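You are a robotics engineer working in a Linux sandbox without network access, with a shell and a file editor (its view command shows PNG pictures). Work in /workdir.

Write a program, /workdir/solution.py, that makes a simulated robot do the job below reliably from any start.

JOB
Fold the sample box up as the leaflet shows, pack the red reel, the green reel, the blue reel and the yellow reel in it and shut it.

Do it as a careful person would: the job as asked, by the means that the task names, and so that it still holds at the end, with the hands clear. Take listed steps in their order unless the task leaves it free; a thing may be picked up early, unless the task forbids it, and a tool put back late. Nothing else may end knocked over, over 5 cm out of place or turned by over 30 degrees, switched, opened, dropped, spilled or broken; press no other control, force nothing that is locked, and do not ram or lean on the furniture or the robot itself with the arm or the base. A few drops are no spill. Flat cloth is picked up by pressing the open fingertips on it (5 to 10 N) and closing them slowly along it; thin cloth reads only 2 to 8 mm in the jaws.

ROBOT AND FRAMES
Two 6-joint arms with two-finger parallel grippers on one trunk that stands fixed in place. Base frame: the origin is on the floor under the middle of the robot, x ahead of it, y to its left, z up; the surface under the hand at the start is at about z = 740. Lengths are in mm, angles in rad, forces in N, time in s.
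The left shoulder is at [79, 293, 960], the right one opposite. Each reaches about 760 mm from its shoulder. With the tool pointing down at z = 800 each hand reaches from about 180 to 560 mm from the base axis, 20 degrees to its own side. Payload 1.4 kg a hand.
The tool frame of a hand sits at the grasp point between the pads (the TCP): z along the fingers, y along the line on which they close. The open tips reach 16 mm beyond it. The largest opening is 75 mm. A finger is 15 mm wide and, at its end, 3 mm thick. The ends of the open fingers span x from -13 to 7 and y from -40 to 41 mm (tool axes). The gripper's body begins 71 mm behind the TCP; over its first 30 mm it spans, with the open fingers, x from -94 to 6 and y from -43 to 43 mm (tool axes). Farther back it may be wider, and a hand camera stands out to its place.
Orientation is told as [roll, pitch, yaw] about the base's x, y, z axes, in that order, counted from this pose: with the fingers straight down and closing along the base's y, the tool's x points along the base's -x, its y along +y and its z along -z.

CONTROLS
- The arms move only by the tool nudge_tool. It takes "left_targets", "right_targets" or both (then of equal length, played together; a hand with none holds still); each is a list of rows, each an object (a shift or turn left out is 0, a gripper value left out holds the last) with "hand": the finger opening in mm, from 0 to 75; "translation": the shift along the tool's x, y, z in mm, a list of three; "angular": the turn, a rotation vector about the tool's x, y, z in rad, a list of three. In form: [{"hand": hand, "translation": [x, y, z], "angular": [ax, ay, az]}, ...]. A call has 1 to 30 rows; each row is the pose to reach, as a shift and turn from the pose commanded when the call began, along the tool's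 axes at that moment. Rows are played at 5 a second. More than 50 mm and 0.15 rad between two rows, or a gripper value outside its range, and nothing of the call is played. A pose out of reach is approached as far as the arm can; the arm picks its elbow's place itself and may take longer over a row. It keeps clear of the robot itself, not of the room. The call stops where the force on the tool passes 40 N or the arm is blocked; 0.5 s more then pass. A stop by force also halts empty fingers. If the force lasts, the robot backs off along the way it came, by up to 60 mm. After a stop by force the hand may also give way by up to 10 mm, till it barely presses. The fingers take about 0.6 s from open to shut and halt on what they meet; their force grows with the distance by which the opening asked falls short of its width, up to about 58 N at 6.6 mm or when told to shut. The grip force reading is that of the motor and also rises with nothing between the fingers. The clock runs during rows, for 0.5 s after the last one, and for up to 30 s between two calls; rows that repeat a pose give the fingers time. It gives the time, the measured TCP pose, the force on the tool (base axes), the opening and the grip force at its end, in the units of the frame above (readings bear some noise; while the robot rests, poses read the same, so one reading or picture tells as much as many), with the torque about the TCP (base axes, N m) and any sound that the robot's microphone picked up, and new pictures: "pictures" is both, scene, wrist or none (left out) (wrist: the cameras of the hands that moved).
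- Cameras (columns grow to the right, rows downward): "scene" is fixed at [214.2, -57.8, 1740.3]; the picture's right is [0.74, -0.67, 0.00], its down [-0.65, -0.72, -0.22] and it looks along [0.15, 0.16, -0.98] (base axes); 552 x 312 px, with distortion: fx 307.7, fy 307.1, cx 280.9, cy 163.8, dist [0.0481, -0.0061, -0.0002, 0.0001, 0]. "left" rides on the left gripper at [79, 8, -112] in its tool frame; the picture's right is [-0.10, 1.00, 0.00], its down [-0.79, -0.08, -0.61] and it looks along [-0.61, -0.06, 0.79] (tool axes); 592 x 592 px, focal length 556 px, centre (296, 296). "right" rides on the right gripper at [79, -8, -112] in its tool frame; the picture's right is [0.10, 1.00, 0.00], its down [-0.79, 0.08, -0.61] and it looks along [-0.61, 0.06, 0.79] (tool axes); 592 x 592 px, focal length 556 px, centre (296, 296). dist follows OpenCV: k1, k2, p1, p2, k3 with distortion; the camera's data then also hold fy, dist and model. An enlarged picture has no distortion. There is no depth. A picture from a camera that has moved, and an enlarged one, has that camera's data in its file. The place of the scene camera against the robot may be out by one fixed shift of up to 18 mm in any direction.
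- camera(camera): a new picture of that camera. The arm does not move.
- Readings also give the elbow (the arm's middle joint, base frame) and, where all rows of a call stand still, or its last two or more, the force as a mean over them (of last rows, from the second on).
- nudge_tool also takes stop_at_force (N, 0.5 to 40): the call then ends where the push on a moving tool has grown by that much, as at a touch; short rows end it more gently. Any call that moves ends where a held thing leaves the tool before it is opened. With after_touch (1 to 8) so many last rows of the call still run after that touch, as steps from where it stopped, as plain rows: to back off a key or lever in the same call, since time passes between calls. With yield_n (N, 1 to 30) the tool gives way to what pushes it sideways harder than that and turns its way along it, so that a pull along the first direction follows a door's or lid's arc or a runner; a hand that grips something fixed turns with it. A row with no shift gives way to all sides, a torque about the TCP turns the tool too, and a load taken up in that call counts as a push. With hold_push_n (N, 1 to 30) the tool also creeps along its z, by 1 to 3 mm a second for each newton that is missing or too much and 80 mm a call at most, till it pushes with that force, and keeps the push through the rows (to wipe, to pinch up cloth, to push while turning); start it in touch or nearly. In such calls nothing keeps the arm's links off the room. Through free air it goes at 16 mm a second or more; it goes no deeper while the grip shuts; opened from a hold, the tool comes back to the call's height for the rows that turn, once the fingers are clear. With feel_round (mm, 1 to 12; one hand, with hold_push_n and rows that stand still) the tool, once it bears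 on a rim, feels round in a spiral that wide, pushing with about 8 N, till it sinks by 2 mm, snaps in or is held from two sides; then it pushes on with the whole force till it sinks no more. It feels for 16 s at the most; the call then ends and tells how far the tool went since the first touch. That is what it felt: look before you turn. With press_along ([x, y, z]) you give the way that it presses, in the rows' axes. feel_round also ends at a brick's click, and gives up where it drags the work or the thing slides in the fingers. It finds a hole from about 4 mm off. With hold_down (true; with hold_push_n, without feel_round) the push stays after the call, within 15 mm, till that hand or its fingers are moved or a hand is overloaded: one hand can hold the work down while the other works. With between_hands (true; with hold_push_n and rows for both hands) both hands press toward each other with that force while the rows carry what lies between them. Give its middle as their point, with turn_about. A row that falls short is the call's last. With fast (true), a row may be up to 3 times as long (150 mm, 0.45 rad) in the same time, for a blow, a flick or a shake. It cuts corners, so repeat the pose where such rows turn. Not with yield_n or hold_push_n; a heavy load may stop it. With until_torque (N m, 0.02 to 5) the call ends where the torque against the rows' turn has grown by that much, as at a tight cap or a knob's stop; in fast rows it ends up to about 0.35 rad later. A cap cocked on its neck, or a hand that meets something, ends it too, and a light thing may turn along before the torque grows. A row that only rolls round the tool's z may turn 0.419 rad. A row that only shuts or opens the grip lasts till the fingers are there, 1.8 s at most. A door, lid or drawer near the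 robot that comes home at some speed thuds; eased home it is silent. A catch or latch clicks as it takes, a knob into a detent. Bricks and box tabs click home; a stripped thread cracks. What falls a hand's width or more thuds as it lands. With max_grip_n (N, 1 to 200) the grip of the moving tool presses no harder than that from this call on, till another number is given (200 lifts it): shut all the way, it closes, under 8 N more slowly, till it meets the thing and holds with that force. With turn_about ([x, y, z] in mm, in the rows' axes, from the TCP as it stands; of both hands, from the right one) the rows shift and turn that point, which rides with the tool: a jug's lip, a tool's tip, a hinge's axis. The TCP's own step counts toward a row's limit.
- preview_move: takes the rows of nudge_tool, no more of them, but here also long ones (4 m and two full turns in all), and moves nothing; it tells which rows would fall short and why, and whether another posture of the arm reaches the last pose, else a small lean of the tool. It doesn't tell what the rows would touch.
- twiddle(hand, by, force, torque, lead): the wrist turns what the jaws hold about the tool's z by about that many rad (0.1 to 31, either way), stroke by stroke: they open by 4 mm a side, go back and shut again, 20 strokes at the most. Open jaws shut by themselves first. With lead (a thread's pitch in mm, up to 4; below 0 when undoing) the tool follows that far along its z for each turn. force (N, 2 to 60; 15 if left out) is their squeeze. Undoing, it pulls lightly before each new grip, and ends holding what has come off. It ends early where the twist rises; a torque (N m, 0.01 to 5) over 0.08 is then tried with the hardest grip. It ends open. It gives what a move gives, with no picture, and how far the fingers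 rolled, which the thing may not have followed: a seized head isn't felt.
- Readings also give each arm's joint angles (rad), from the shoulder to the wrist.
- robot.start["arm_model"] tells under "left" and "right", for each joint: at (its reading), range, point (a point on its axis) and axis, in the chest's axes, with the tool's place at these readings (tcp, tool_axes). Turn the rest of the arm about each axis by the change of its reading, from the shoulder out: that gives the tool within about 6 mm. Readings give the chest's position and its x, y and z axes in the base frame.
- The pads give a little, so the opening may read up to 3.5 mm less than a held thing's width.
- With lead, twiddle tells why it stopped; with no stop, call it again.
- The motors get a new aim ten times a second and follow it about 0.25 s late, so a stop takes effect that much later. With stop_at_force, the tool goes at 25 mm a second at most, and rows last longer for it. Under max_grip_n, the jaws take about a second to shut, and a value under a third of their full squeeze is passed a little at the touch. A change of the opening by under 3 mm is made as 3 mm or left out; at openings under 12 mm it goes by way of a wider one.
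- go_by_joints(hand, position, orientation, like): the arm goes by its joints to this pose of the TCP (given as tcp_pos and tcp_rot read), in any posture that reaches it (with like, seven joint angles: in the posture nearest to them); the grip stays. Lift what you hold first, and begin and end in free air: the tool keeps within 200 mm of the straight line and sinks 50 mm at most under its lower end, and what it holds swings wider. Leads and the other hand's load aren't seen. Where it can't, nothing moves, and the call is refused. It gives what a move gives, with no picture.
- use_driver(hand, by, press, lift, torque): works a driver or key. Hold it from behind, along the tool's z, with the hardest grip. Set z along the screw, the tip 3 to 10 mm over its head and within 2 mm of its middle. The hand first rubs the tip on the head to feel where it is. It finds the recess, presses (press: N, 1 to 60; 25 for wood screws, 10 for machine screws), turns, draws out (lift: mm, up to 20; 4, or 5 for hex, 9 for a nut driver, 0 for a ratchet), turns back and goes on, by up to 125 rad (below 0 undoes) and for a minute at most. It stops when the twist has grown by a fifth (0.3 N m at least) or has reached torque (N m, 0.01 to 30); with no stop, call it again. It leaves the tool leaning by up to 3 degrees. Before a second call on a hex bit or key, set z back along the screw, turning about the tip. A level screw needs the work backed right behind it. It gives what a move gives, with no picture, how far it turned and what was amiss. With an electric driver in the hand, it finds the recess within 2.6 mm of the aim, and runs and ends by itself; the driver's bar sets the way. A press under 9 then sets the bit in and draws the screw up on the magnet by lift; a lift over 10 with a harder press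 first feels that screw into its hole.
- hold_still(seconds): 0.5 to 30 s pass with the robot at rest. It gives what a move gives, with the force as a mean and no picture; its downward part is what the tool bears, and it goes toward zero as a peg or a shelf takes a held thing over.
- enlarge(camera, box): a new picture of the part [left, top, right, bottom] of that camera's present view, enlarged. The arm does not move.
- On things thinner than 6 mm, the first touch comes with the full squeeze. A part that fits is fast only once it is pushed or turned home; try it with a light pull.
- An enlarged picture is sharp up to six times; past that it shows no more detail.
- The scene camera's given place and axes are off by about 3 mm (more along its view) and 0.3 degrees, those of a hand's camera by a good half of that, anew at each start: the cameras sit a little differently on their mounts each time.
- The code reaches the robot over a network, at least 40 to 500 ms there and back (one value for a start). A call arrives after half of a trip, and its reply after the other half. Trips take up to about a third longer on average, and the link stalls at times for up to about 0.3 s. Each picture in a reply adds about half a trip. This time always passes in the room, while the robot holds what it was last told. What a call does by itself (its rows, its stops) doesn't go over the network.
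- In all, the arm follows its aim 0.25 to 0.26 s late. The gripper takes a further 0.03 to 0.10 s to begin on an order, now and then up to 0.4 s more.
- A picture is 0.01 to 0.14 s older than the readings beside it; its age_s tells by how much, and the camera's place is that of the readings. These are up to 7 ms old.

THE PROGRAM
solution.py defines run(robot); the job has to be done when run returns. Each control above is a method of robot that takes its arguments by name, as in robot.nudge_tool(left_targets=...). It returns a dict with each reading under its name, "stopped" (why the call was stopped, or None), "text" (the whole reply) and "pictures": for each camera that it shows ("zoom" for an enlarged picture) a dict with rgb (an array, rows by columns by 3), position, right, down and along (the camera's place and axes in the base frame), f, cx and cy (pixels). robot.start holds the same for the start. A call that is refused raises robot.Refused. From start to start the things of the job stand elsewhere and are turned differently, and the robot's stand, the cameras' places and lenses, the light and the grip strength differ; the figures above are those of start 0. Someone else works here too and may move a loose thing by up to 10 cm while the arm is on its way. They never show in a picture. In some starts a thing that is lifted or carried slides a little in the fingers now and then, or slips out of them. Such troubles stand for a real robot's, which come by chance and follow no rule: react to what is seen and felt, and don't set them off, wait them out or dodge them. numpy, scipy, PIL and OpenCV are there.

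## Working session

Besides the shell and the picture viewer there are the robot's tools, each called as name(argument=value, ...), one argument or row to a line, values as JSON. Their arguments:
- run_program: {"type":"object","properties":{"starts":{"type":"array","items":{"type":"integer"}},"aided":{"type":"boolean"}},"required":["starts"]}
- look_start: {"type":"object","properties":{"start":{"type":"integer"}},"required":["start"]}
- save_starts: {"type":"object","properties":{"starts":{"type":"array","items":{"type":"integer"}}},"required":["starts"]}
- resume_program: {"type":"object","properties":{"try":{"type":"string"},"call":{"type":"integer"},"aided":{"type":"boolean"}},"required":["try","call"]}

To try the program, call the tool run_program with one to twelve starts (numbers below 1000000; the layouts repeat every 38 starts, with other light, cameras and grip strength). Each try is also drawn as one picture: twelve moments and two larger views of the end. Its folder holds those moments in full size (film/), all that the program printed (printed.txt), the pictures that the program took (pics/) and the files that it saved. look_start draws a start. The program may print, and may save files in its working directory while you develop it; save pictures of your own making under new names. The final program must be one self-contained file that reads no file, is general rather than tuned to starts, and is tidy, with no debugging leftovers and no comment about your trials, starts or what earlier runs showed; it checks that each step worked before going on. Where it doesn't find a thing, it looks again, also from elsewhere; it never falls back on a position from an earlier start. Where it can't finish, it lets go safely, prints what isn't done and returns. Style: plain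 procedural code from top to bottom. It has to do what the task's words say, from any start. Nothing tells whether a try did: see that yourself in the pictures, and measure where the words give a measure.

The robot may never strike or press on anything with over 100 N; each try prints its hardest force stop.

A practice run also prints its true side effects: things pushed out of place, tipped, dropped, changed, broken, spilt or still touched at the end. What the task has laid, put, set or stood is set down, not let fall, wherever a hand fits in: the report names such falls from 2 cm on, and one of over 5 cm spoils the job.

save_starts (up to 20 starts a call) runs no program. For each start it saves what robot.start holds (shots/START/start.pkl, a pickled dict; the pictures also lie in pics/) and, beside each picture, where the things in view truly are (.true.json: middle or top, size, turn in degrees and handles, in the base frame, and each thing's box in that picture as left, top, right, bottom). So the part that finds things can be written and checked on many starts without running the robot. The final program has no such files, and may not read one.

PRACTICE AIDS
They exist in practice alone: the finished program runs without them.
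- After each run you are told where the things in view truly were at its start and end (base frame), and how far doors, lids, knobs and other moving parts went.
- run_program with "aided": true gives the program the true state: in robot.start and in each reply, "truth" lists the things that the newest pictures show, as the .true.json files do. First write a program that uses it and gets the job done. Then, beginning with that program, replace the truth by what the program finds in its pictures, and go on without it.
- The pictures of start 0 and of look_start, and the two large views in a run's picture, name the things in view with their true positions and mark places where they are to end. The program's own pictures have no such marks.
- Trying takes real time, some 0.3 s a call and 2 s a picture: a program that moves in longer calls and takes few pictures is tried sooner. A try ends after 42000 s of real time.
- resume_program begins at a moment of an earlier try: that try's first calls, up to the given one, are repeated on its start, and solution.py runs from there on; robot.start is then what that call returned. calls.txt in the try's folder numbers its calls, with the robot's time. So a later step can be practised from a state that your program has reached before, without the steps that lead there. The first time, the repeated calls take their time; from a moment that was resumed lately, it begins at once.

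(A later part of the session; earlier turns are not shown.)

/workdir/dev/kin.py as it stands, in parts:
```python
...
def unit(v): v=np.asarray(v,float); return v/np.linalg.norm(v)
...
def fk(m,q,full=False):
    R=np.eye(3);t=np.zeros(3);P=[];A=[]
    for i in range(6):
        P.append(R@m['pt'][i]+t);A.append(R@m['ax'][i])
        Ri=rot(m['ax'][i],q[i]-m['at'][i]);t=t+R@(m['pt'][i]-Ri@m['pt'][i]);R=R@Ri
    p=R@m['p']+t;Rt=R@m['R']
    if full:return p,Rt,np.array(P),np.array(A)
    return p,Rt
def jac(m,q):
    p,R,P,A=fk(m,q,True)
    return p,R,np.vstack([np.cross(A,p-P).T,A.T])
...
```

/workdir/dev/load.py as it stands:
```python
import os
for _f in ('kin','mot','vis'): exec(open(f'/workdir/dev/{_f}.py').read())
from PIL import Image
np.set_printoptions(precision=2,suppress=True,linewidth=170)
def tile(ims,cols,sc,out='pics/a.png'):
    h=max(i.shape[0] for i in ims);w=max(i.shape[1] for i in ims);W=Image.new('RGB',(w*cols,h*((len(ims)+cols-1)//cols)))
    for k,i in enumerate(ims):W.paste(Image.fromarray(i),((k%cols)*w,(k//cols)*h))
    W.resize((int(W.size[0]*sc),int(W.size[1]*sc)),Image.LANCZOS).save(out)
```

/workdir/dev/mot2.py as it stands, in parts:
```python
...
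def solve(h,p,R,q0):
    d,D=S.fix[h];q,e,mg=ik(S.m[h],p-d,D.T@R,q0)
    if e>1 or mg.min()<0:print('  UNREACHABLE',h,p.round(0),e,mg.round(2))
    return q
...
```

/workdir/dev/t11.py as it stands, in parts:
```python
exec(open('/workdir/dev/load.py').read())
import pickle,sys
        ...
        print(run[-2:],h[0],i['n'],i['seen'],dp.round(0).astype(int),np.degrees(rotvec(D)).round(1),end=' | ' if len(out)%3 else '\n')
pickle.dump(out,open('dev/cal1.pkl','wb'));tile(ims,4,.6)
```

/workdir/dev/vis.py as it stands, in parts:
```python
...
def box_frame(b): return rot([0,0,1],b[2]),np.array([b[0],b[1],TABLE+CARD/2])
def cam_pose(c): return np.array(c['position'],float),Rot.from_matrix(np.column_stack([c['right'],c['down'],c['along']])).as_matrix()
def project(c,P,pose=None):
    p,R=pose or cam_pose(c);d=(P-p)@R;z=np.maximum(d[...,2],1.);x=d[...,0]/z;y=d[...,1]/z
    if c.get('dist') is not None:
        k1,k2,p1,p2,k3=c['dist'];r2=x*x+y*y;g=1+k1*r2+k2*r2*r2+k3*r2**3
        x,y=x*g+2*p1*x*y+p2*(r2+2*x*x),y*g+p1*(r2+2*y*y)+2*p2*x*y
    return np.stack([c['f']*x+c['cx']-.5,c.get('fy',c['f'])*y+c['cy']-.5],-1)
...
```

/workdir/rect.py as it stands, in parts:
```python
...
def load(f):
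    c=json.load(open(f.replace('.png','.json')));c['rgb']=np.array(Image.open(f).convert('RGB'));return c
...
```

```bash
cd /workdir; cat > dev/t12.py <<'E'
exec(open('/workdir/dev/load.py').read())
import pickle,sys
D=[d for d in pickle.load(open('dev/cal1.pkl','rb')) if d['good']>80 and d['good']>.72*d['seen']]
runs=sorted({d['run'] for d in D});keys=sorted({(d['run'],d['h']) for d in D})
skew=lambda v:np.array([[0,-v[2],v[1]],[v[2],0,-v[0]],[-v[1],v[0],0]])
# each picture -> 6-vector (shift of the tcp, turn) with its information
for d in D:
    p,R,P,A=fk(d['m'],d['q'],True);d['J']=np.vstack([np.cross(A,d['tp']-P).T,A.T]);d['Pj']=P;d['A']=A
    tq=lambda x,j:np.cross(x-P[j],[0,0,-1.])@A[j]/1000
    com=p+R@[0,0,-110]
    d['g']=np.array([[tq(P[2],j)*(j<2),tq(P[4],j)*(j<4),tq(com,j)] for j in range(6)])
    d['s']=np.clip(d['lag']/np.array([4,13,11,10,8,8.])*1000,-1,1);p0=cam_pose(d['cam']);Rb,tb=box_frame(d['box']);X=d['P']@Rb.T+tb
    def f(e):
        Dr=Rot.from_rotvec(e[3:]).as_matrix();return ((project(d['cam'],X,(d['tp']+e[:3]+Dr@(p0[0]-d['tp']),Dr@p0[1]))-d['t'])*d['n']).sum(1)*d['w']
    s=least_squares(f,np.r_[d['dp'],d['dr']],loss='cauchy',f_scale=1,x_scale=[1]*3+[.005]*3);d['e']=s.x
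    C=np.linalg.inv(s.jac.T@s.jac/12+np.diag([1e-4]*3+[1]*3))+np.diag([.3]*3+[.0015]*3)**2;d['L']=np.linalg.cholesky(np.linalg.inv(C)).T;d['C']=C;d['cp']=p0[0]
def design(d,use):
    col={};k=d['run'][-2:]+d['h'][0];J=d['J'];I=np.eye(3);sg=1 if d['h']=='left' else -1
    def about(p,a):return np.r_[np.cross(a,d['tp']-p),a]
    for i in range(2):col['box%s%d'%(k[:2],i)]=(np.r_[I[i],0,0,0],.3)
    col['box%s2'%k[:2]]=(about(np.array([*d['box'][:2],740]),I[2]),.005)
    for j in range(6):col[f'off{k}{j}']=(J[:,j],.03)
    for i in range(3):col[f'cam{k}{i}']=(np.r_[d['tR'][:,i],0,0,0],1.5);col[f'cam{k}{i+3}']=(about(d['cp'],d['tR'][:,i]),.003)
    if 'g' in use:
        for j,c in((1,0),(1,1),(1,2),(2,1),(2,2),(3,2),(4,2),(5,2)):col[f'g{j}{c}']=(J[:,j]*d['g'][j,c],.2)
    if 'G' in use:
        for j,c in((1,2),(2,2),(3,2),(4,2)):col[f'G{k}{j}']=(J[:,j]*d['g'][j,c],.1)
    if 's' in use:
        for j in range(6):col[f's{j}']=(J[:,j]*d['s'][j],.01)
    if 'b' in use:
        for j in (3,4,5):col[f'b{j}']=(J[:,j]*np.tanh(d['g'][j,2]/.01),.01)
    if 'm' in use:
        for i in range(3):col[f'm{k}{i}']=(np.r_[I[i],0,0,0],3);col[f'm{k}{i+3}']=(about(d['Pj'][0],I[i]),.01)
    if 'l' in use:
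        for j in range(6):col[f'l{k}{j}']=(J[:,j]*d['q'][j],.01)
    if 'h' in use:
        for j in range(6):col[f'hs{k}{j}']=(J[:,j]*np.sin(d['q'][j]),.01);col[f'hc{k}{j}']=(J[:,j]*np.cos(d['q'][j]),.01)
    return col
for use in('','s','gs','gsb','gsbm','gsbl','gsbh','Gsb','gsbml','gsbmh'):
    cols=[design(d,use) for d in D];names=sorted({n for c in cols for n in c});ix={n:i for i,n in enumerate(names)};pr=np.zeros(len(names));A=np.zeros((len(D),6,len(names)))
    for k,c in enumerate(cols):
        for n,(v,s) in c.items():A[k,:,ix[n]]=v;pr[ix[n]]=s
    WA=np.array([d['L']@a for d,a in zip(D,A)]);Wy=np.array([d['L']@d['e'] for d in D]);w=np.ones(len(D))
    for it in range(5):
        H=np.einsum('k,kij,kil->jl',w,WA,WA)+np.diag(pr**-2.);x=np.linalg.solve(H,np.einsum('k,kij,ki->j',w,WA,Wy));c2=((WA@x-Wy)**2).sum(1);w=1/(1+c2/20)
    e=A@x-np.array([d['e'] for d in D]);gd=np.array([np.trace(d['C'][:3,:3])<6 for d in D])
    print(repr(use),'chi2 med',np.median(c2).round(1),'tcp rms',np.sqrt((e[gd,:3]**2).mean(0)).round(1),gd.sum(),'deg',np.degrees(np.sqrt((e[gd,3:]**2).mean(0))).round(2),'box',x[[ix[n] for n in names if n[:3]=='box']])
    if use in('gsb','gsbm','gsbl'):
        for pre in sorted({n[:-1] for n in names if n[:3] not in('box','cam')}):print('   ',pre,np.array([x[ix[n]]*(1 if pre[0]=='m' and n[-1]<'3' else 1000) for n in names if n[:-1]==pre]).round(1),end='')
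        print()
E
time python3 dev/t12.py
```

```text
'' chi2 med 20.9 tcp rms [1.7 2.  2.1] 13 deg [0.54 0.52 0.27] box [-0.04  0.76  0.02 -0.61  1.02  0.03]
's' chi2 med 11.2 tcp rms [1.6 1.5 1.9] 13 deg [0.52 0.41 0.22] box [-0.22  0.96  0.02 -0.57  1.24  0.02]
'gs' chi2 med 8.5 tcp rms [1.5 1.4 1.8] 13 deg [0.46 0.29 0.17] box [ 0.32  1.03  0.02 -0.2   1.22  0.03]
'gsb' chi2 med 9.0 tcp rms [1.5 1.4 1.8] 13 deg [0.46 0.29 0.16] box [ 0.31  1.03  0.02 -0.2   1.22  0.03]
    b [ 0.1 -0.6 -0.7]    g1 [ 164.9 -183.    71.2]    g2 [ 302.8 -119.5]    g3 [89.3]    g4 [79.7]    g5 [47.3]    off18l [  9.1   6.9 -13.3 -66.  -11.3 -29.6]    off18r [-14.8  19.8 -28.7 -19.9 -11.1  -4.8]    offt3l [ 15.2   7.7 -14.6 -73.2  -8.6   2.7]    offt3r [-17.7  37.6 -58.8  28.9  -3.7  12.8]    s [-3.  -1.7 -1.1 -0.2 -0.9 -1.4]
'gsbm' chi2 med 1.3 tcp rms [0.7 0.6 0.8] 13 deg [0.2  0.14 0.08] box [-0.05  0.01  0.01 -0.05  0.04  0.01]
    b [-0.5 -1.2  0.6]    g1 [36.8 -7.8  2.9]    g2 [ 86.5 -23.3]    g3 [98.4]    g4 [138.2]    g5 [-18.7]    m18l [ -8.6   0.3  -1.5  -0.5 -22.2   0.2]    m18r [  4.    0.6  -2.7  -3.8 -19.4  -0.8]    mt3l [-12.5   2.5  -2.8  -4.7 -20.5  -0.2]    mt3r [  7.2   1.5  -2.9   3.1 -19.2  -0.7]    off18l [ -2.2  13.9 -16.8 -46.  -16.9 -25.7]    off18r [ -7.    5.3  -3.1  -2.  -22.5  -7.3]    offt3l [  2.1  17.7 -25.2 -55.8 -11.9   8.1]    offt3r [ -6.5  21.5 -22.4  46.4  -4.7   7.9]    s [-2.9 -0.9 -0.3 -0.1 -0.9 -0.8]
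'gsbl' chi2 med 2.9 tcp rms [1.1 0.8 1.3] 13 deg [0.32 0.3  0.17] box [-0.1   0.13  0.02 -0.3   0.36  0.02]
    b [-0.8 -0.  -1.7]    g1 [ 114.1 -171.4   54.7]    g2 [ 187.5 -110.5]    g3 [149.1]    g4 [55.5]    g5 [114.7]    l18l [  1.3   6.  -13.3  -4.8  -8.4  -0.4]    l18r [-15.7  -4.7  -8.   -3.6  -4.3  -0.8]    lt3l [  8.2  -3.  -22.4  -7.3  -4.7   2. ]    lt3r [-17.   -8.3  -5.8  -6.1   1.    2.2]    off18l [  5.2   2.3  48.7 -65.9   0.9 -28.2]    off18r [ -4.3  41.4   3.7 -11.8  -6.6  -8.4]    offt3l [  6.9   4.2  69.7 -77.8  -1.8   6.1]    offt3r [ -6.6  77.  -49.9  50.7  -3.8   7.1]    s [-2.8 -0.7 -0.  -0.  -1.  -1.4]
'gsbh' chi2 med 3.1 tcp rms [1.  0.8 1.3] 13 deg [0.33 0.3  0.16] box [-0.09  0.11  0.02 -0.3   0.31  0.02]
'Gsb' chi2 med 5.1 tcp rms [1.5 1.4 1.8] 13 deg [0.5  0.3  0.18] box [-0.03  0.5   0.02 -0.36  0.67  0.02]
'gsbml' chi2 med 0.8 tcp rms [0.5 0.4 0.6] 13 deg [0.14 0.15 0.09] box [-0.05 -0.01  0.01 -0.08  0.02  0.01]
'gsbmh' chi2 med 0.8 tcp rms [0.5 0.4 0.6] 13 deg [0.14 0.14 0.09] box [-0.05 -0.01  0.01 -0.07  0.02  0.01]
real	0m0.911s
user	0m1.055s
sys	0m0.044s
```

```bash
cd /workdir; python3 - <<'E'
import pickle,numpy as np
np.set_printoptions(precision=3,suppress=True,linewidth=170)
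s=pickle.load(open('shots/18/start.pkl','rb'));m=s['arm_model']['left']
for i in range(7):print(m['at'][i],m['range'][i],m['point'][i],m['axis'][i])
print(m['tcp'],m['tool_axes'],s['chest position'],s['left_tcp_pos'])
E
cat > dev/t13.py <<'E'
exec(open('/workdir/dev/t12.py').read().split("def design")[0])
def about(d,p,a):return np.r_[np.cross(a,d['tp']-p),a]
def cands(d):
    k=d['run'][-2:]+d['h'][0];J=d['J'];I=np.eye(3);sg=1 if d['h']=='left' else -1;P,A=d['Pj'],d['A'];c={}
    lat=A[1];ax={'base':(P[0],I),'j0':(P[1],np.array([np.cross(lat,I[2]),lat,I[2]]))}
    for n,a,b in(('up',1,2),('fore',2,3),('wr',3,4)):
        x=unit(P[b]-P[a]-lat*((P[b]-P[a])@lat));ax[n]=(P[a],np.array([x,lat,np.cross(x,lat)]))
    ax['tool']=(d['tp'],d['tR'].T)
    for n,(p,F) in ax.items():
        for i in range(3):
            for kind,v,s in(('T',np.r_[F[i],0,0,0],8),('R',about(d,p,F[i]),.02)):
                c[f'{n}{kind}{i}']=[(f'{n}{kind}{i}',v,s)];c[f'{n}{kind}{i}mir']=[(f'{n}{kind}{i}mir',v*sg,s)];c[f'{n}{kind}{i}own']=[(f'{n}{kind}{i}own{k}',v,s)]
    for j in range(6):
        c[f's{j}']=[(f's{j}',J[:,j]*d['s'][j],.01)];c[f'lin{j}']=[(f'lin{j}',J[:,j]*d['q'][j],.02)];c[f'lin{j}own']=[(f'lin{j}own{k}',J[:,j]*d['q'][j],.02)]
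        for g in range(3):c[f'g{j}{g}']=[(f'g{j}{g}',J[:,j]*d['g'][j,g],.3)]
        c[f'b{j}']=[(f'b{j}',J[:,j]*np.tanh(d['g'][j,2]/.01),.01)]
    base=[('box%s%d'%(k[:2],i),np.r_[I[i],0,0,0],.3) for i in range(2)]+[('box%s2'%k[:2],about(d,np.array([*d['box'][:2],740]),I[2]),.003)]
    base+=[(f'off{k}{j}',J[:,j],.03) for j in range(6)]+[(f'cam{k}{i}',np.r_[d['tR'][:,i],0,0,0],1.5) for i in range(3)]+[(f'cam{k}{i+3}',about(d,d['cp'],d['tR'][:,i]),.003) for i in range(3)]
    c['']=base;return c
CS=[cands(d) for d in D];Wy=np.concatenate([d['L']@d['e'] for d in D])
def fit(use,w):
    cols={}
    for k,(d,c) in enumerate(zip(D,CS)):
        for u in use:
            for n,v,s in c[u]:cols.setdefault(n,(np.zeros((len(D),6)),s))[0][k]=d['L']@v*s
    A=np.array([v[0].ravel() for v in cols.values()]).T;sw=np.repeat(w,6)**.5;H=(A.T*sw**2)@A+np.eye(A.shape[1]);x=np.linalg.solve(H,A.T@(Wy*sw**2));r=A@x-Wy
    return ((r*sw)**2).sum()+x@x+np.linalg.slogdet(H)[1],dict(zip(cols,x*[v[1] for v in cols.values()])),(r.reshape(-1,6)**2).sum(1)
use=[''];w=np.ones(len(D))
for it in range(12):
    sc=sorted((fit(use+[n],w)[0],n) for n in CS[0] if n not in use);use.append(sc[0][1]);s,x,c2=fit(use,w);w=1/(1+c2/30)
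    print([(int(a),n) for a,n in sc[:4]],'med',np.median(c2).round(1))
print({n:round(v*(1 if 'T' in n or n[:3]=='cam' and n[-1]<'3' else 1000),1) for n,v in x.items() if n[:3]!='box'}.__str__().replace('np.float64',''))
E
time python3 dev/t13.py
```

```text
0.59062 [-2.58309, 3.01942] [60.0, 300.0, -40.9] [0.0, 0.0, -1.0]
0.35657 [-1.53589, 2.05949] [76.6, 288.8, 0.0] [0.5568, 0.8306, 0.0]
0.00017 [0.0, 0.0] [76.6, 288.8, 0.0] [0.0, 0.0, 0.0]
1.50954 [0.03491, 3.05433] [153.1, 237.5, 247.4] [0.5568, 0.8306, 0.0]
1.27496 [-1.53589, 1.53589] [362.3, 97.3, 233.5] [0.5568, 0.8306, 0.0]
1.56312 [0.03491, 3.10669] [395.2, 75.3, 159.5] [0.8306, -0.5568, 0.0007]
0.58486 [-2.05949, 2.05949] [362.3, 97.1, 124.2] [0.0037, 0.0067, 1.0]
[317.8, 96.4, -6.6] [[-1.0, 0.0058, 0.0037], [0.0058, 1.0, -0.0067], [-0.0037, -0.0067, -1.0]] [-0.0, -0.1, 959.9] [317.7, 96.4, 953.3]
[(1642, 'j0T0own'), (1719, 'baseT0own'), (1766, 'baseT0mir'), (1858, 's0')] med 12.3
[(781, 's0'), (867, 'lin0own'), (903, 'baseT0own'), (935, 'baseT0mir')] med 5.7
[(652, 'baseT0own'), (652, 'baseT0mir'), (695, 'lin0own'), (717, 'baseR1own')] med 4.2
[(564, 'baseR1'), (570, 'baseR1own'), (603, 'baseR0mir'), (606, 'baseR0own')] med 2.6
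[(563, 'upT0'), (566, 'lin4'), (567, 'baseT2'), (567, 'j0T2')] med 2.4
[(553, 'toolT2'), (558, 'g21'), (558, 'lin0'), (559, 'g31')] med 2.3
[(543, 'lin0'), (546, 'baseT1mir'), (546, 'g21'), (549, 'foreT0')] med 2.0
[(539, 'g21'), (539, 'foreT0'), (541, 'toolT0'), (541, 'wrR0')] med 2.0
[(525, 's1'), (535, 's4'), (537, 'toolT0'), (538, 'wrR0')] med 1.6
[(523, 'toolT0'), (524, 's4'), (524, 'upT2'), (524, 'baseT0mir')] med 1.5
[(519, 'upT2'), (519, 's4'), (520, 'baseT0mir'), (521, 'baseT1')] med 1.6
[(516, 's4'), (516, 'baseT0mir'), (517, 'baseT1'), (517, 'wrR1mir')] med 1.5
{'off18l0': (-2.7), 'off18l1': (1.5), 'off18l2': (-3.0), 'off18l3': (-46.9), 'off18l4': (-15.3), 'off18l5': (-25.6), 'cam18l0': (0.9), 'cam18l1': (-0.2), 'cam18l2': (0.8), 'cam18l3': (2.2), 'cam18l4': (-1.1), 'cam18l5': (0.4), 'j0T0own18l': (-1.1), 's0': (-2.8), 'baseT0own18l': (-10.0), 'baseR1': (-17.0), 'upT0': (-1.8), 'toolT2': (-3.4), 'lin0': (-4.8), 'g21': (65.8), 's1': (-0.8), 'toolT0': (-2.3), 'upT2': (-6.4), 's4': (-0.8), 'off18r0': (-2.9), 'off18r1': (-2.3), 'off18r2': (19.0), 'off18r3': (-13.0), 'off18r4': (-20.4), 'off18r5': (-9.2), 'cam18r0': (-0.8), 'cam18r1': (-0.1), 'cam18r2': (-0.2), 'cam18r3': (0.6), 'cam18r4': (0.1), 'cam18r5': (0.0), 'j0T0own18r': (-1.0), 'baseT0own18r': (4.4), 'offt3l0': (-1.8), 'offt3l1': (9.1), 'offt3l2': (-14.3), 'offt3l3': (-57.3), 'offt3l4': (-12.9), 'offt3l5': (9.2), 'camt3l0': (-0.2), 'camt3l1': (0.9), 'camt3l2': (1.0), 'camt3l3': (2.0), 'camt3l4': (1.8), 'camt3l5': (-0.5), 'j0T0ownt3l': (-2.1), 'baseT0ownt3l': (-14.4), 'offt3r0': (2.1), 'offt3r1': (12.5), 'offt3r2': (-4.6), 'offt3r3': (40.9), 'offt3r4': (-5.2), 'offt3r5': (7.6), 'camt3r0': (-0.0), 'camt3r1': (-0.8), 'camt3r2': (-1.7), 'camt3r3': (0.1), 'camt3r4': (-0.9), 'camt3r5': (0.5), 'j0T0ownt3r': (-1.6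), 'baseT0ownt3r': (10.1)}
real	0m6.254s
user	0m12.012s
sys	0m0.164s
```

```bash
cd /workdir; ls; ls dev; cat go.sh; wc -l dev/*.py
```

```text
dev
go.sh
mk.sh
mont.py
pics
rect.py
runs
shots
solution.py
start0
summ.py
aid.py
cal0.pkl
cal1.pkl
e1.py
e10.py
e11.py
e12.py
e13.py
e14.py
e15.py
e2.py
e3.py
e4.py
e5.py
e6.py
e7.py
e8.py
e9.py
kin.py
load.py
mock.py
mot.py
mot2.py
steps.py
t1.py
t10.py
t11.py
t12.py
t13.py
t2.py
t3.py
t4.py
t5.py
t6.py
t7.py
t8.py
t9.py
vis.py
./mk.sh dev/kin.py dev/mot.py dev/vis.py dev/aid.py dev/mot2.py dev/steps.py "$@"
   29 dev/aid.py
   20 dev/e1.py
   23 dev/e10.py
   19 dev/e11.py
   21 dev/e12.py
   25 dev/e13.py
   19 dev/e14.py
   21 dev/e15.py
   24 dev/e2.py
   21 dev/e3.py
   23 dev/e4.py
   16 dev/e5.py
   33 dev/e6.py
   35 dev/e7.py
    9 dev/e8.py
   22 dev/e9.py
   34 dev/kin.py
    8 dev/load.py
   42 dev/mock.py
   55 dev/mot.py
   72 dev/mot2.py
   60 dev/steps.py
   15 dev/t1.py
   22 dev/t10.py
   14 dev/t11.py
   50 dev/t12.py
   32 dev/t13.py
   13 dev/t2.py
   11 dev/t3.py
   14 dev/t4.py
   33 dev/t5.py
   12 dev/t6.py
   11 dev/t7.py
   20 dev/t8.py
   14 dev/t9.py
  101 dev/vis.py
  993 total
```

```bash
cd /workdir; cat dev/kin.py dev/mot.py dev/mot2.py
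```

```text
import numpy as np
from scipy.spatial.transform import Rotation as Rot
R0=np.diag([-1.,1.,-1.])
JOINTS=[0,1,3,4,5,6]
def rpy(r): return Rot.from_euler('xyz',r).as_matrix()@R0
def to_rpy(R): return Rot.from_matrix(R@R0).as_euler('xyz')
def unit(v): v=np.asarray(v,float); return v/np.linalg.norm(v)
def rot(axis,a):
    x,y,z=axis;K=np.array([[0,-z,y],[z,0,-x],[-y,x,0]])
    return np.eye(3)+np.sin(a)*K+(1-np.cos(a))*K@K
def rotvec(R): return Rot.from_matrix(R).as_rotvec()
def make_model(start,h):
    m=start['arm_model'][h];c=np.array(start['chest position'])
    return dict(at=np.array(m['at'])[JOINTS],lim=np.array(m['range'])[JOINTS],pt=np.array(m['point'])[JOINTS]+c,
      ax=np.array([unit(m['axis'][j]) for j in JOINTS]),p=np.array(m['tcp'])+c,R=Rot.from_matrix(np.array(m['tool_axes']).T).as_matrix())
def fk(m,q,full=False):
    R=np.eye(3);t=np.zeros(3);P=[];A=[]
    for i in range(6):
        P.append(R@m['pt'][i]+t);A.append(R@m['ax'][i])
        Ri=rot(m['ax'][i],q[i]-m['at'][i]);t=t+R@(m['pt'][i]-Ri@m['pt'][i]);R=R@Ri
    p=R@m['p']+t;Rt=R@m['R']
    if full:return p,Rt,np.array(P),np.array(A)
    return p,Rt
def jac(m,q):
    p,R,P,A=fk(m,q,True)
    return p,R,np.vstack([np.cross(A,p-P).T,A.T])
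def ik(m,p,R,q0,it=40):
    q=np.array(q0,float);W=np.array([1,1,1,200,200,200.])
    for _ in range(it):
        pc,Rc,J=jac(m,q);e=np.r_[p-pc,rotvec(R@Rc.T)]*W
        if np.abs(e).max()<.05:break
        J=J*W[:,None];d=np.linalg.solve(J.T@J+25*np.eye(6),J.T@e)
        q=q+d*min(1,.4/np.abs(d).max())
    return q,np.abs(e).max(),np.minimum(q-m['lim'][:,0],m['lim'][:,1]-q)
import pickle,os
HANDS=('left','right')
class S: pass
def init(robot):
    S.robot=robot;s=robot.start;S.r=s
    if 'arm_model' in s: S.m={h:make_model(s,h) for h in HANDS}
    else: S.m={h:make_model(pickle.load(open('/workdir/shots/0/start.pkl','rb')),h) for h in HANDS}
    S.cmd={h:pose(h) for h in HANDS};S.log=[]
def pose(h): return np.array(S.r[h+'_tcp_pos'],float),rpy(S.r[h+'_tcp_rot'])
def joints(h): return np.array(S.r[h+'_joint angles'])[JOINTS]
def between(a,b,step=40,turn=.12,n=1):
    w=rotvec(a[1].T@b[1]);n=max(n,int(np.ceil(np.linalg.norm(b[0]-a[0])/step)),int(np.ceil(np.linalg.norm(w)/turn)))
    return [(a[0]+(b[0]-a[0])*i/n,a[1]@Rot.from_rotvec(w*i/n).as_matrix()) for i in range(1,n+1)]
def play(paths,grip=None,pic=None,**opt):
    n=max(len(p) for p in paths.values())
    paths={h:list(p)+[p[-1]]*(n-len(p)) for h,p in paths.items()}
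    for k in range(0,n,30):
        a=dict(opt)
        for h,path in paths.items():
            p0,Rc=S.cmd[h];rows=[]
            for p,R in path[k:k+30]:
                rows.append({'translation':(Rc.T@(p-p0)).tolist(),'angular':rotvec(Rc.T@R).tolist()})
                if grip and h in grip: rows[-1]['hand']=grip[h]
            a[h+'_targets']=rows;S.cmd[h]=path[k:k+30][-1]
        if pic and k+30>=n:a['pictures']=pic
        S.r=S.robot.nudge_tool(**a)
        S.log.append(({h:S.cmd[h] for h in HANDS},S.r))
        short='out of reach' in S.r['text']
        if S.r['stopped'] or short:
            print('  !!',S.r['stopped'],[l for l in S.r['text'].split('\n') if 'reach' in l])
            for h in paths:S.cmd[h]=pose(h)
            break
    return S.r
def move(pic=None,grip=None,step=40,hold=0,opt={},**tg):
    tg={h:(np.array(t[0],float),t[1]) for h,t in tg.items()}
    n=max(len(between(S.cmd[h],t,step)) for h,t in tg.items())
    return play({h:between(S.cmd[h],t,step,n=n)+[t]*hold for h,t in tg.items()},grip,pic,**opt)
def show(tag,*hs):
    for h in hs or HANDS:
        p,R=pose(h);c,Rc=S.cmd[h]
        print(f"{tag} t={S.r['t']} {h[0]} p={np.round(p,1)} p-cmd={np.round(p-c,1)} dR={np.round(rotvec(R@Rc.T),3)} F={S.r[h+'_force']} o={S.r[h+'_opening']}")
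def angles(r=None):
    r=r or S.r
    out=[]
    for t in r.get('truth',[]):
        if 'now' in t and t['name'].startswith('sample box'): out.append(f"{t['name'][11:]}={t['now']:.0f}")
        if t['name']=='sample box': out.append(f"box={t['centre']},{t['yaw']},tilt{t['tilt']}")
    print('   ',', '.join(out))
def frame(z,x):
    z=unit(z);x=unit(np.asarray(x,float)-z*(z@x));return np.column_stack([x,np.cross(z,x),z])
def heading(yaw,lean,roll=0):
    "fingers lean away (towards heading yaw) from straight down; roll about the fingers"
    return rot([0,0,1],yaw)@rot([0,1,0],-lean)@R0@rot([0,0,1],roll)
def dump(name='log.pkl'):
    pickle.dump(S.log,open(name,'wb'))
STIFF=np.array([80,80,80,10,10,10.]);BAND=np.array([4,13,11,10,8,8.])/1000
S.q={};S.lag={};S.want={};S.off={h:np.zeros(6) for h in HANDS}
def real_pose(h,q):
    p,R=fk(S.m[h],q);d,D=S.fix[h];return p+d,D@R
def solve(h,p,R,q0):
    d,D=S.fix[h];q,e,mg=ik(S.m[h],p-d,D.T@R,q0)
    if e>1 or mg.min()<0:print('  UNREACHABLE',h,p.round(0),e,mg.round(2))
    return q
def anchor(h):
    p,R=pose(h);S.r=S.robot.go_by_joints(hand=h,position=p.tolist(),orientation=to_rpy(R).tolist());S.cmd[h]=(p,R)
def W(p,R,tip=(0,0,0),F=(0,0,0),o=None,n=None):
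    return dict(p=np.asarray(p,float),R=R,tip=np.asarray(tip,float),F=np.asarray(F,float),o=o,n=n)
def expand(h,ways,step,turn):
    w0=S.want.get(h) or W(*real_pose(h,joints(h)));out=[]
    for w in ways:
        a=w0['p']+w0['R']@(w['tip']-w0['tip']);o0=w0['o'] if w0['o'] is not None else S.r[h+'_opening']
        if w['o'] is None:w=dict(w,o=w0['o'])
        seg=between((a,w0['R']),(w['p'],w['R']),step,turn,w['n'] or max(1,int(np.linalg.norm(w['F']-w0['F'])/6)))
        for i,(p,R) in enumerate(seg):
            t=(i+1)/len(seg);out.append(W(p,R,w['tip'],w0['F']+(w['F']-w0['F'])*t,None if w['o'] is None else o0+(w['o']-o0)*t))
        w0=w
    return out
def go(pic=None,step=30,turn=.11,hold=1,opt={},**ways):
    rows={h:expand(h,w if isinstance(w,list) else [w],step,turn) for h,w in ways.items()}
    n=max(map(len,rows.values()))+hold;plan={}
    for h,ws in rows.items():
        ws=ws+[ws[-1]]*(n-len(ws));q=S.q.get(h,joints(h));lag=S.lag.get(h,np.zeros(6));plan[h]=[]
        for w in ws:
            q1=solve(h,w['p']-w['R']@w['tip'],w['R'],q);lag=np.clip(lag+(q1-q)*3,-BAND,BAND);q=q1
            p,R,J=jac(S.m[h],q);tau=J.T@np.r_[w['F'],np.cross(R@w['tip'],w['F'])]/np.array(1000.)
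            plan[h].append((*fk(S.m[h],q+lag+tau/STIFF+S.off[h]),w['o']))
        S.q[h]=q;S.lag[h]=lag;S.want[h]=ws[-1]
    fine={h:[] for h in plan}
    for i in range(n):
        last={h:fine[h][-1][:2] if i else S.cmd[h] for h in plan}
        k=max(len(between(last[h],plan[h][i][:2],48,.145)) for h in plan)
        for h in plan:fine[h]+=[(p,R,plan[h][i][2]) for p,R in between(last[h],plan[h][i][:2],48,.145,k)]
    plan=fine;n=len(fine[h])
    for k in range(0,n,30):
        a=dict(opt)
        for h,path in plan.items():
            p0,Rc=S.cmd[h];a[h+'_targets']=[]
            for p,R,o in path[k:k+30]:
                a[h+'_targets'].append({'translation':(Rc.T@(p-p0)).tolist(),'angular':rotvec(Rc.T@R).tolist(),**({} if o is None else {'hand':float(np.clip(o,0,75))})})
            S.cmd[h]=(p,R)
        if pic and k+30>=n:a['pictures']=pic
        S.r=S.robot.nudge_tool(**a);S.log.append((dict(S.cmd),S.r))
        if S.r['stopped'] or 'out of reach' in S.r['text']:
            print('  !!',S.r['stopped'],[l for l in S.r['text'].split('\n') if 'reach' in l]);dump();raise SystemExit
    return S.r
def rep(tag,*hs):
    print(tag,'t',S.r['t'],end=' ')
    for h in hs:
        w=S.want[h];p,R=real_pose(h,joints(h));Rb,tb=box_frame(S.box)
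        print(h[0],'tip',(Rb.T@(p+R@w['tip']-[tb[0],tb[1],TABLE])).round(1),'err',(Rb.T@(p+R@w['tip']-w['p'])).round(1),'F',np.round(S.r[h+'_force']).astype(int),'o',S.r[h+'_opening'],end=' ')
    print(*[l for l in S.r['text'].split('\n') if 'sound' in l or 'hear' in l],end='');angles()
def BV(u,v,z): return box_frame(S.box)[0]@np.array([u,v,z],float)
def ang(name): return ([t['now'] for t in S.r['truth'] if t['name']=='sample box '+name] or [np.nan])[0]
def wait(s): S.r=S.robot.hold_still(seconds=s)
def look(*cams):
    for c in cams:r=S.robot.camera(camera=c)
    S.r=dict(S.r,truth=r.get('truth',[]))
def zoom(u=0,v=0,size=200):
    c=S.scene;x,y=project(c,B(u,v,20));k=size*c['f']/(c['position'][2]-760)
    r=S.robot.enlarge(camera='scene',box=[int(x-k*1.3),int(y-k*.75),int(x+k*1.3),int(y+k*.75)]);S.r=dict(S.r,truth=r.get('truth',[]));return r['pictures']['zoom']

def learn(h,gain=.7):
    S.off[h]=S.off[h]+gain*(S.q[h]-joints(h))
def wrench(h):
    q=joints(h);qc=ik(S.m[h],*S.cmd[h],q)[0];p,R,J=jac(S.m[h],q);tau=(qc-q-S.lag[h])*STIFF
    A=(J[:3]+np.cross(J[3:].T,R@S.want[h]['tip']).T).T/1000;w=1/(BAND*STIFF+.05)
    return np.linalg.lstsq(A*w[:,None],tau*w,rcond=None)[0]
```

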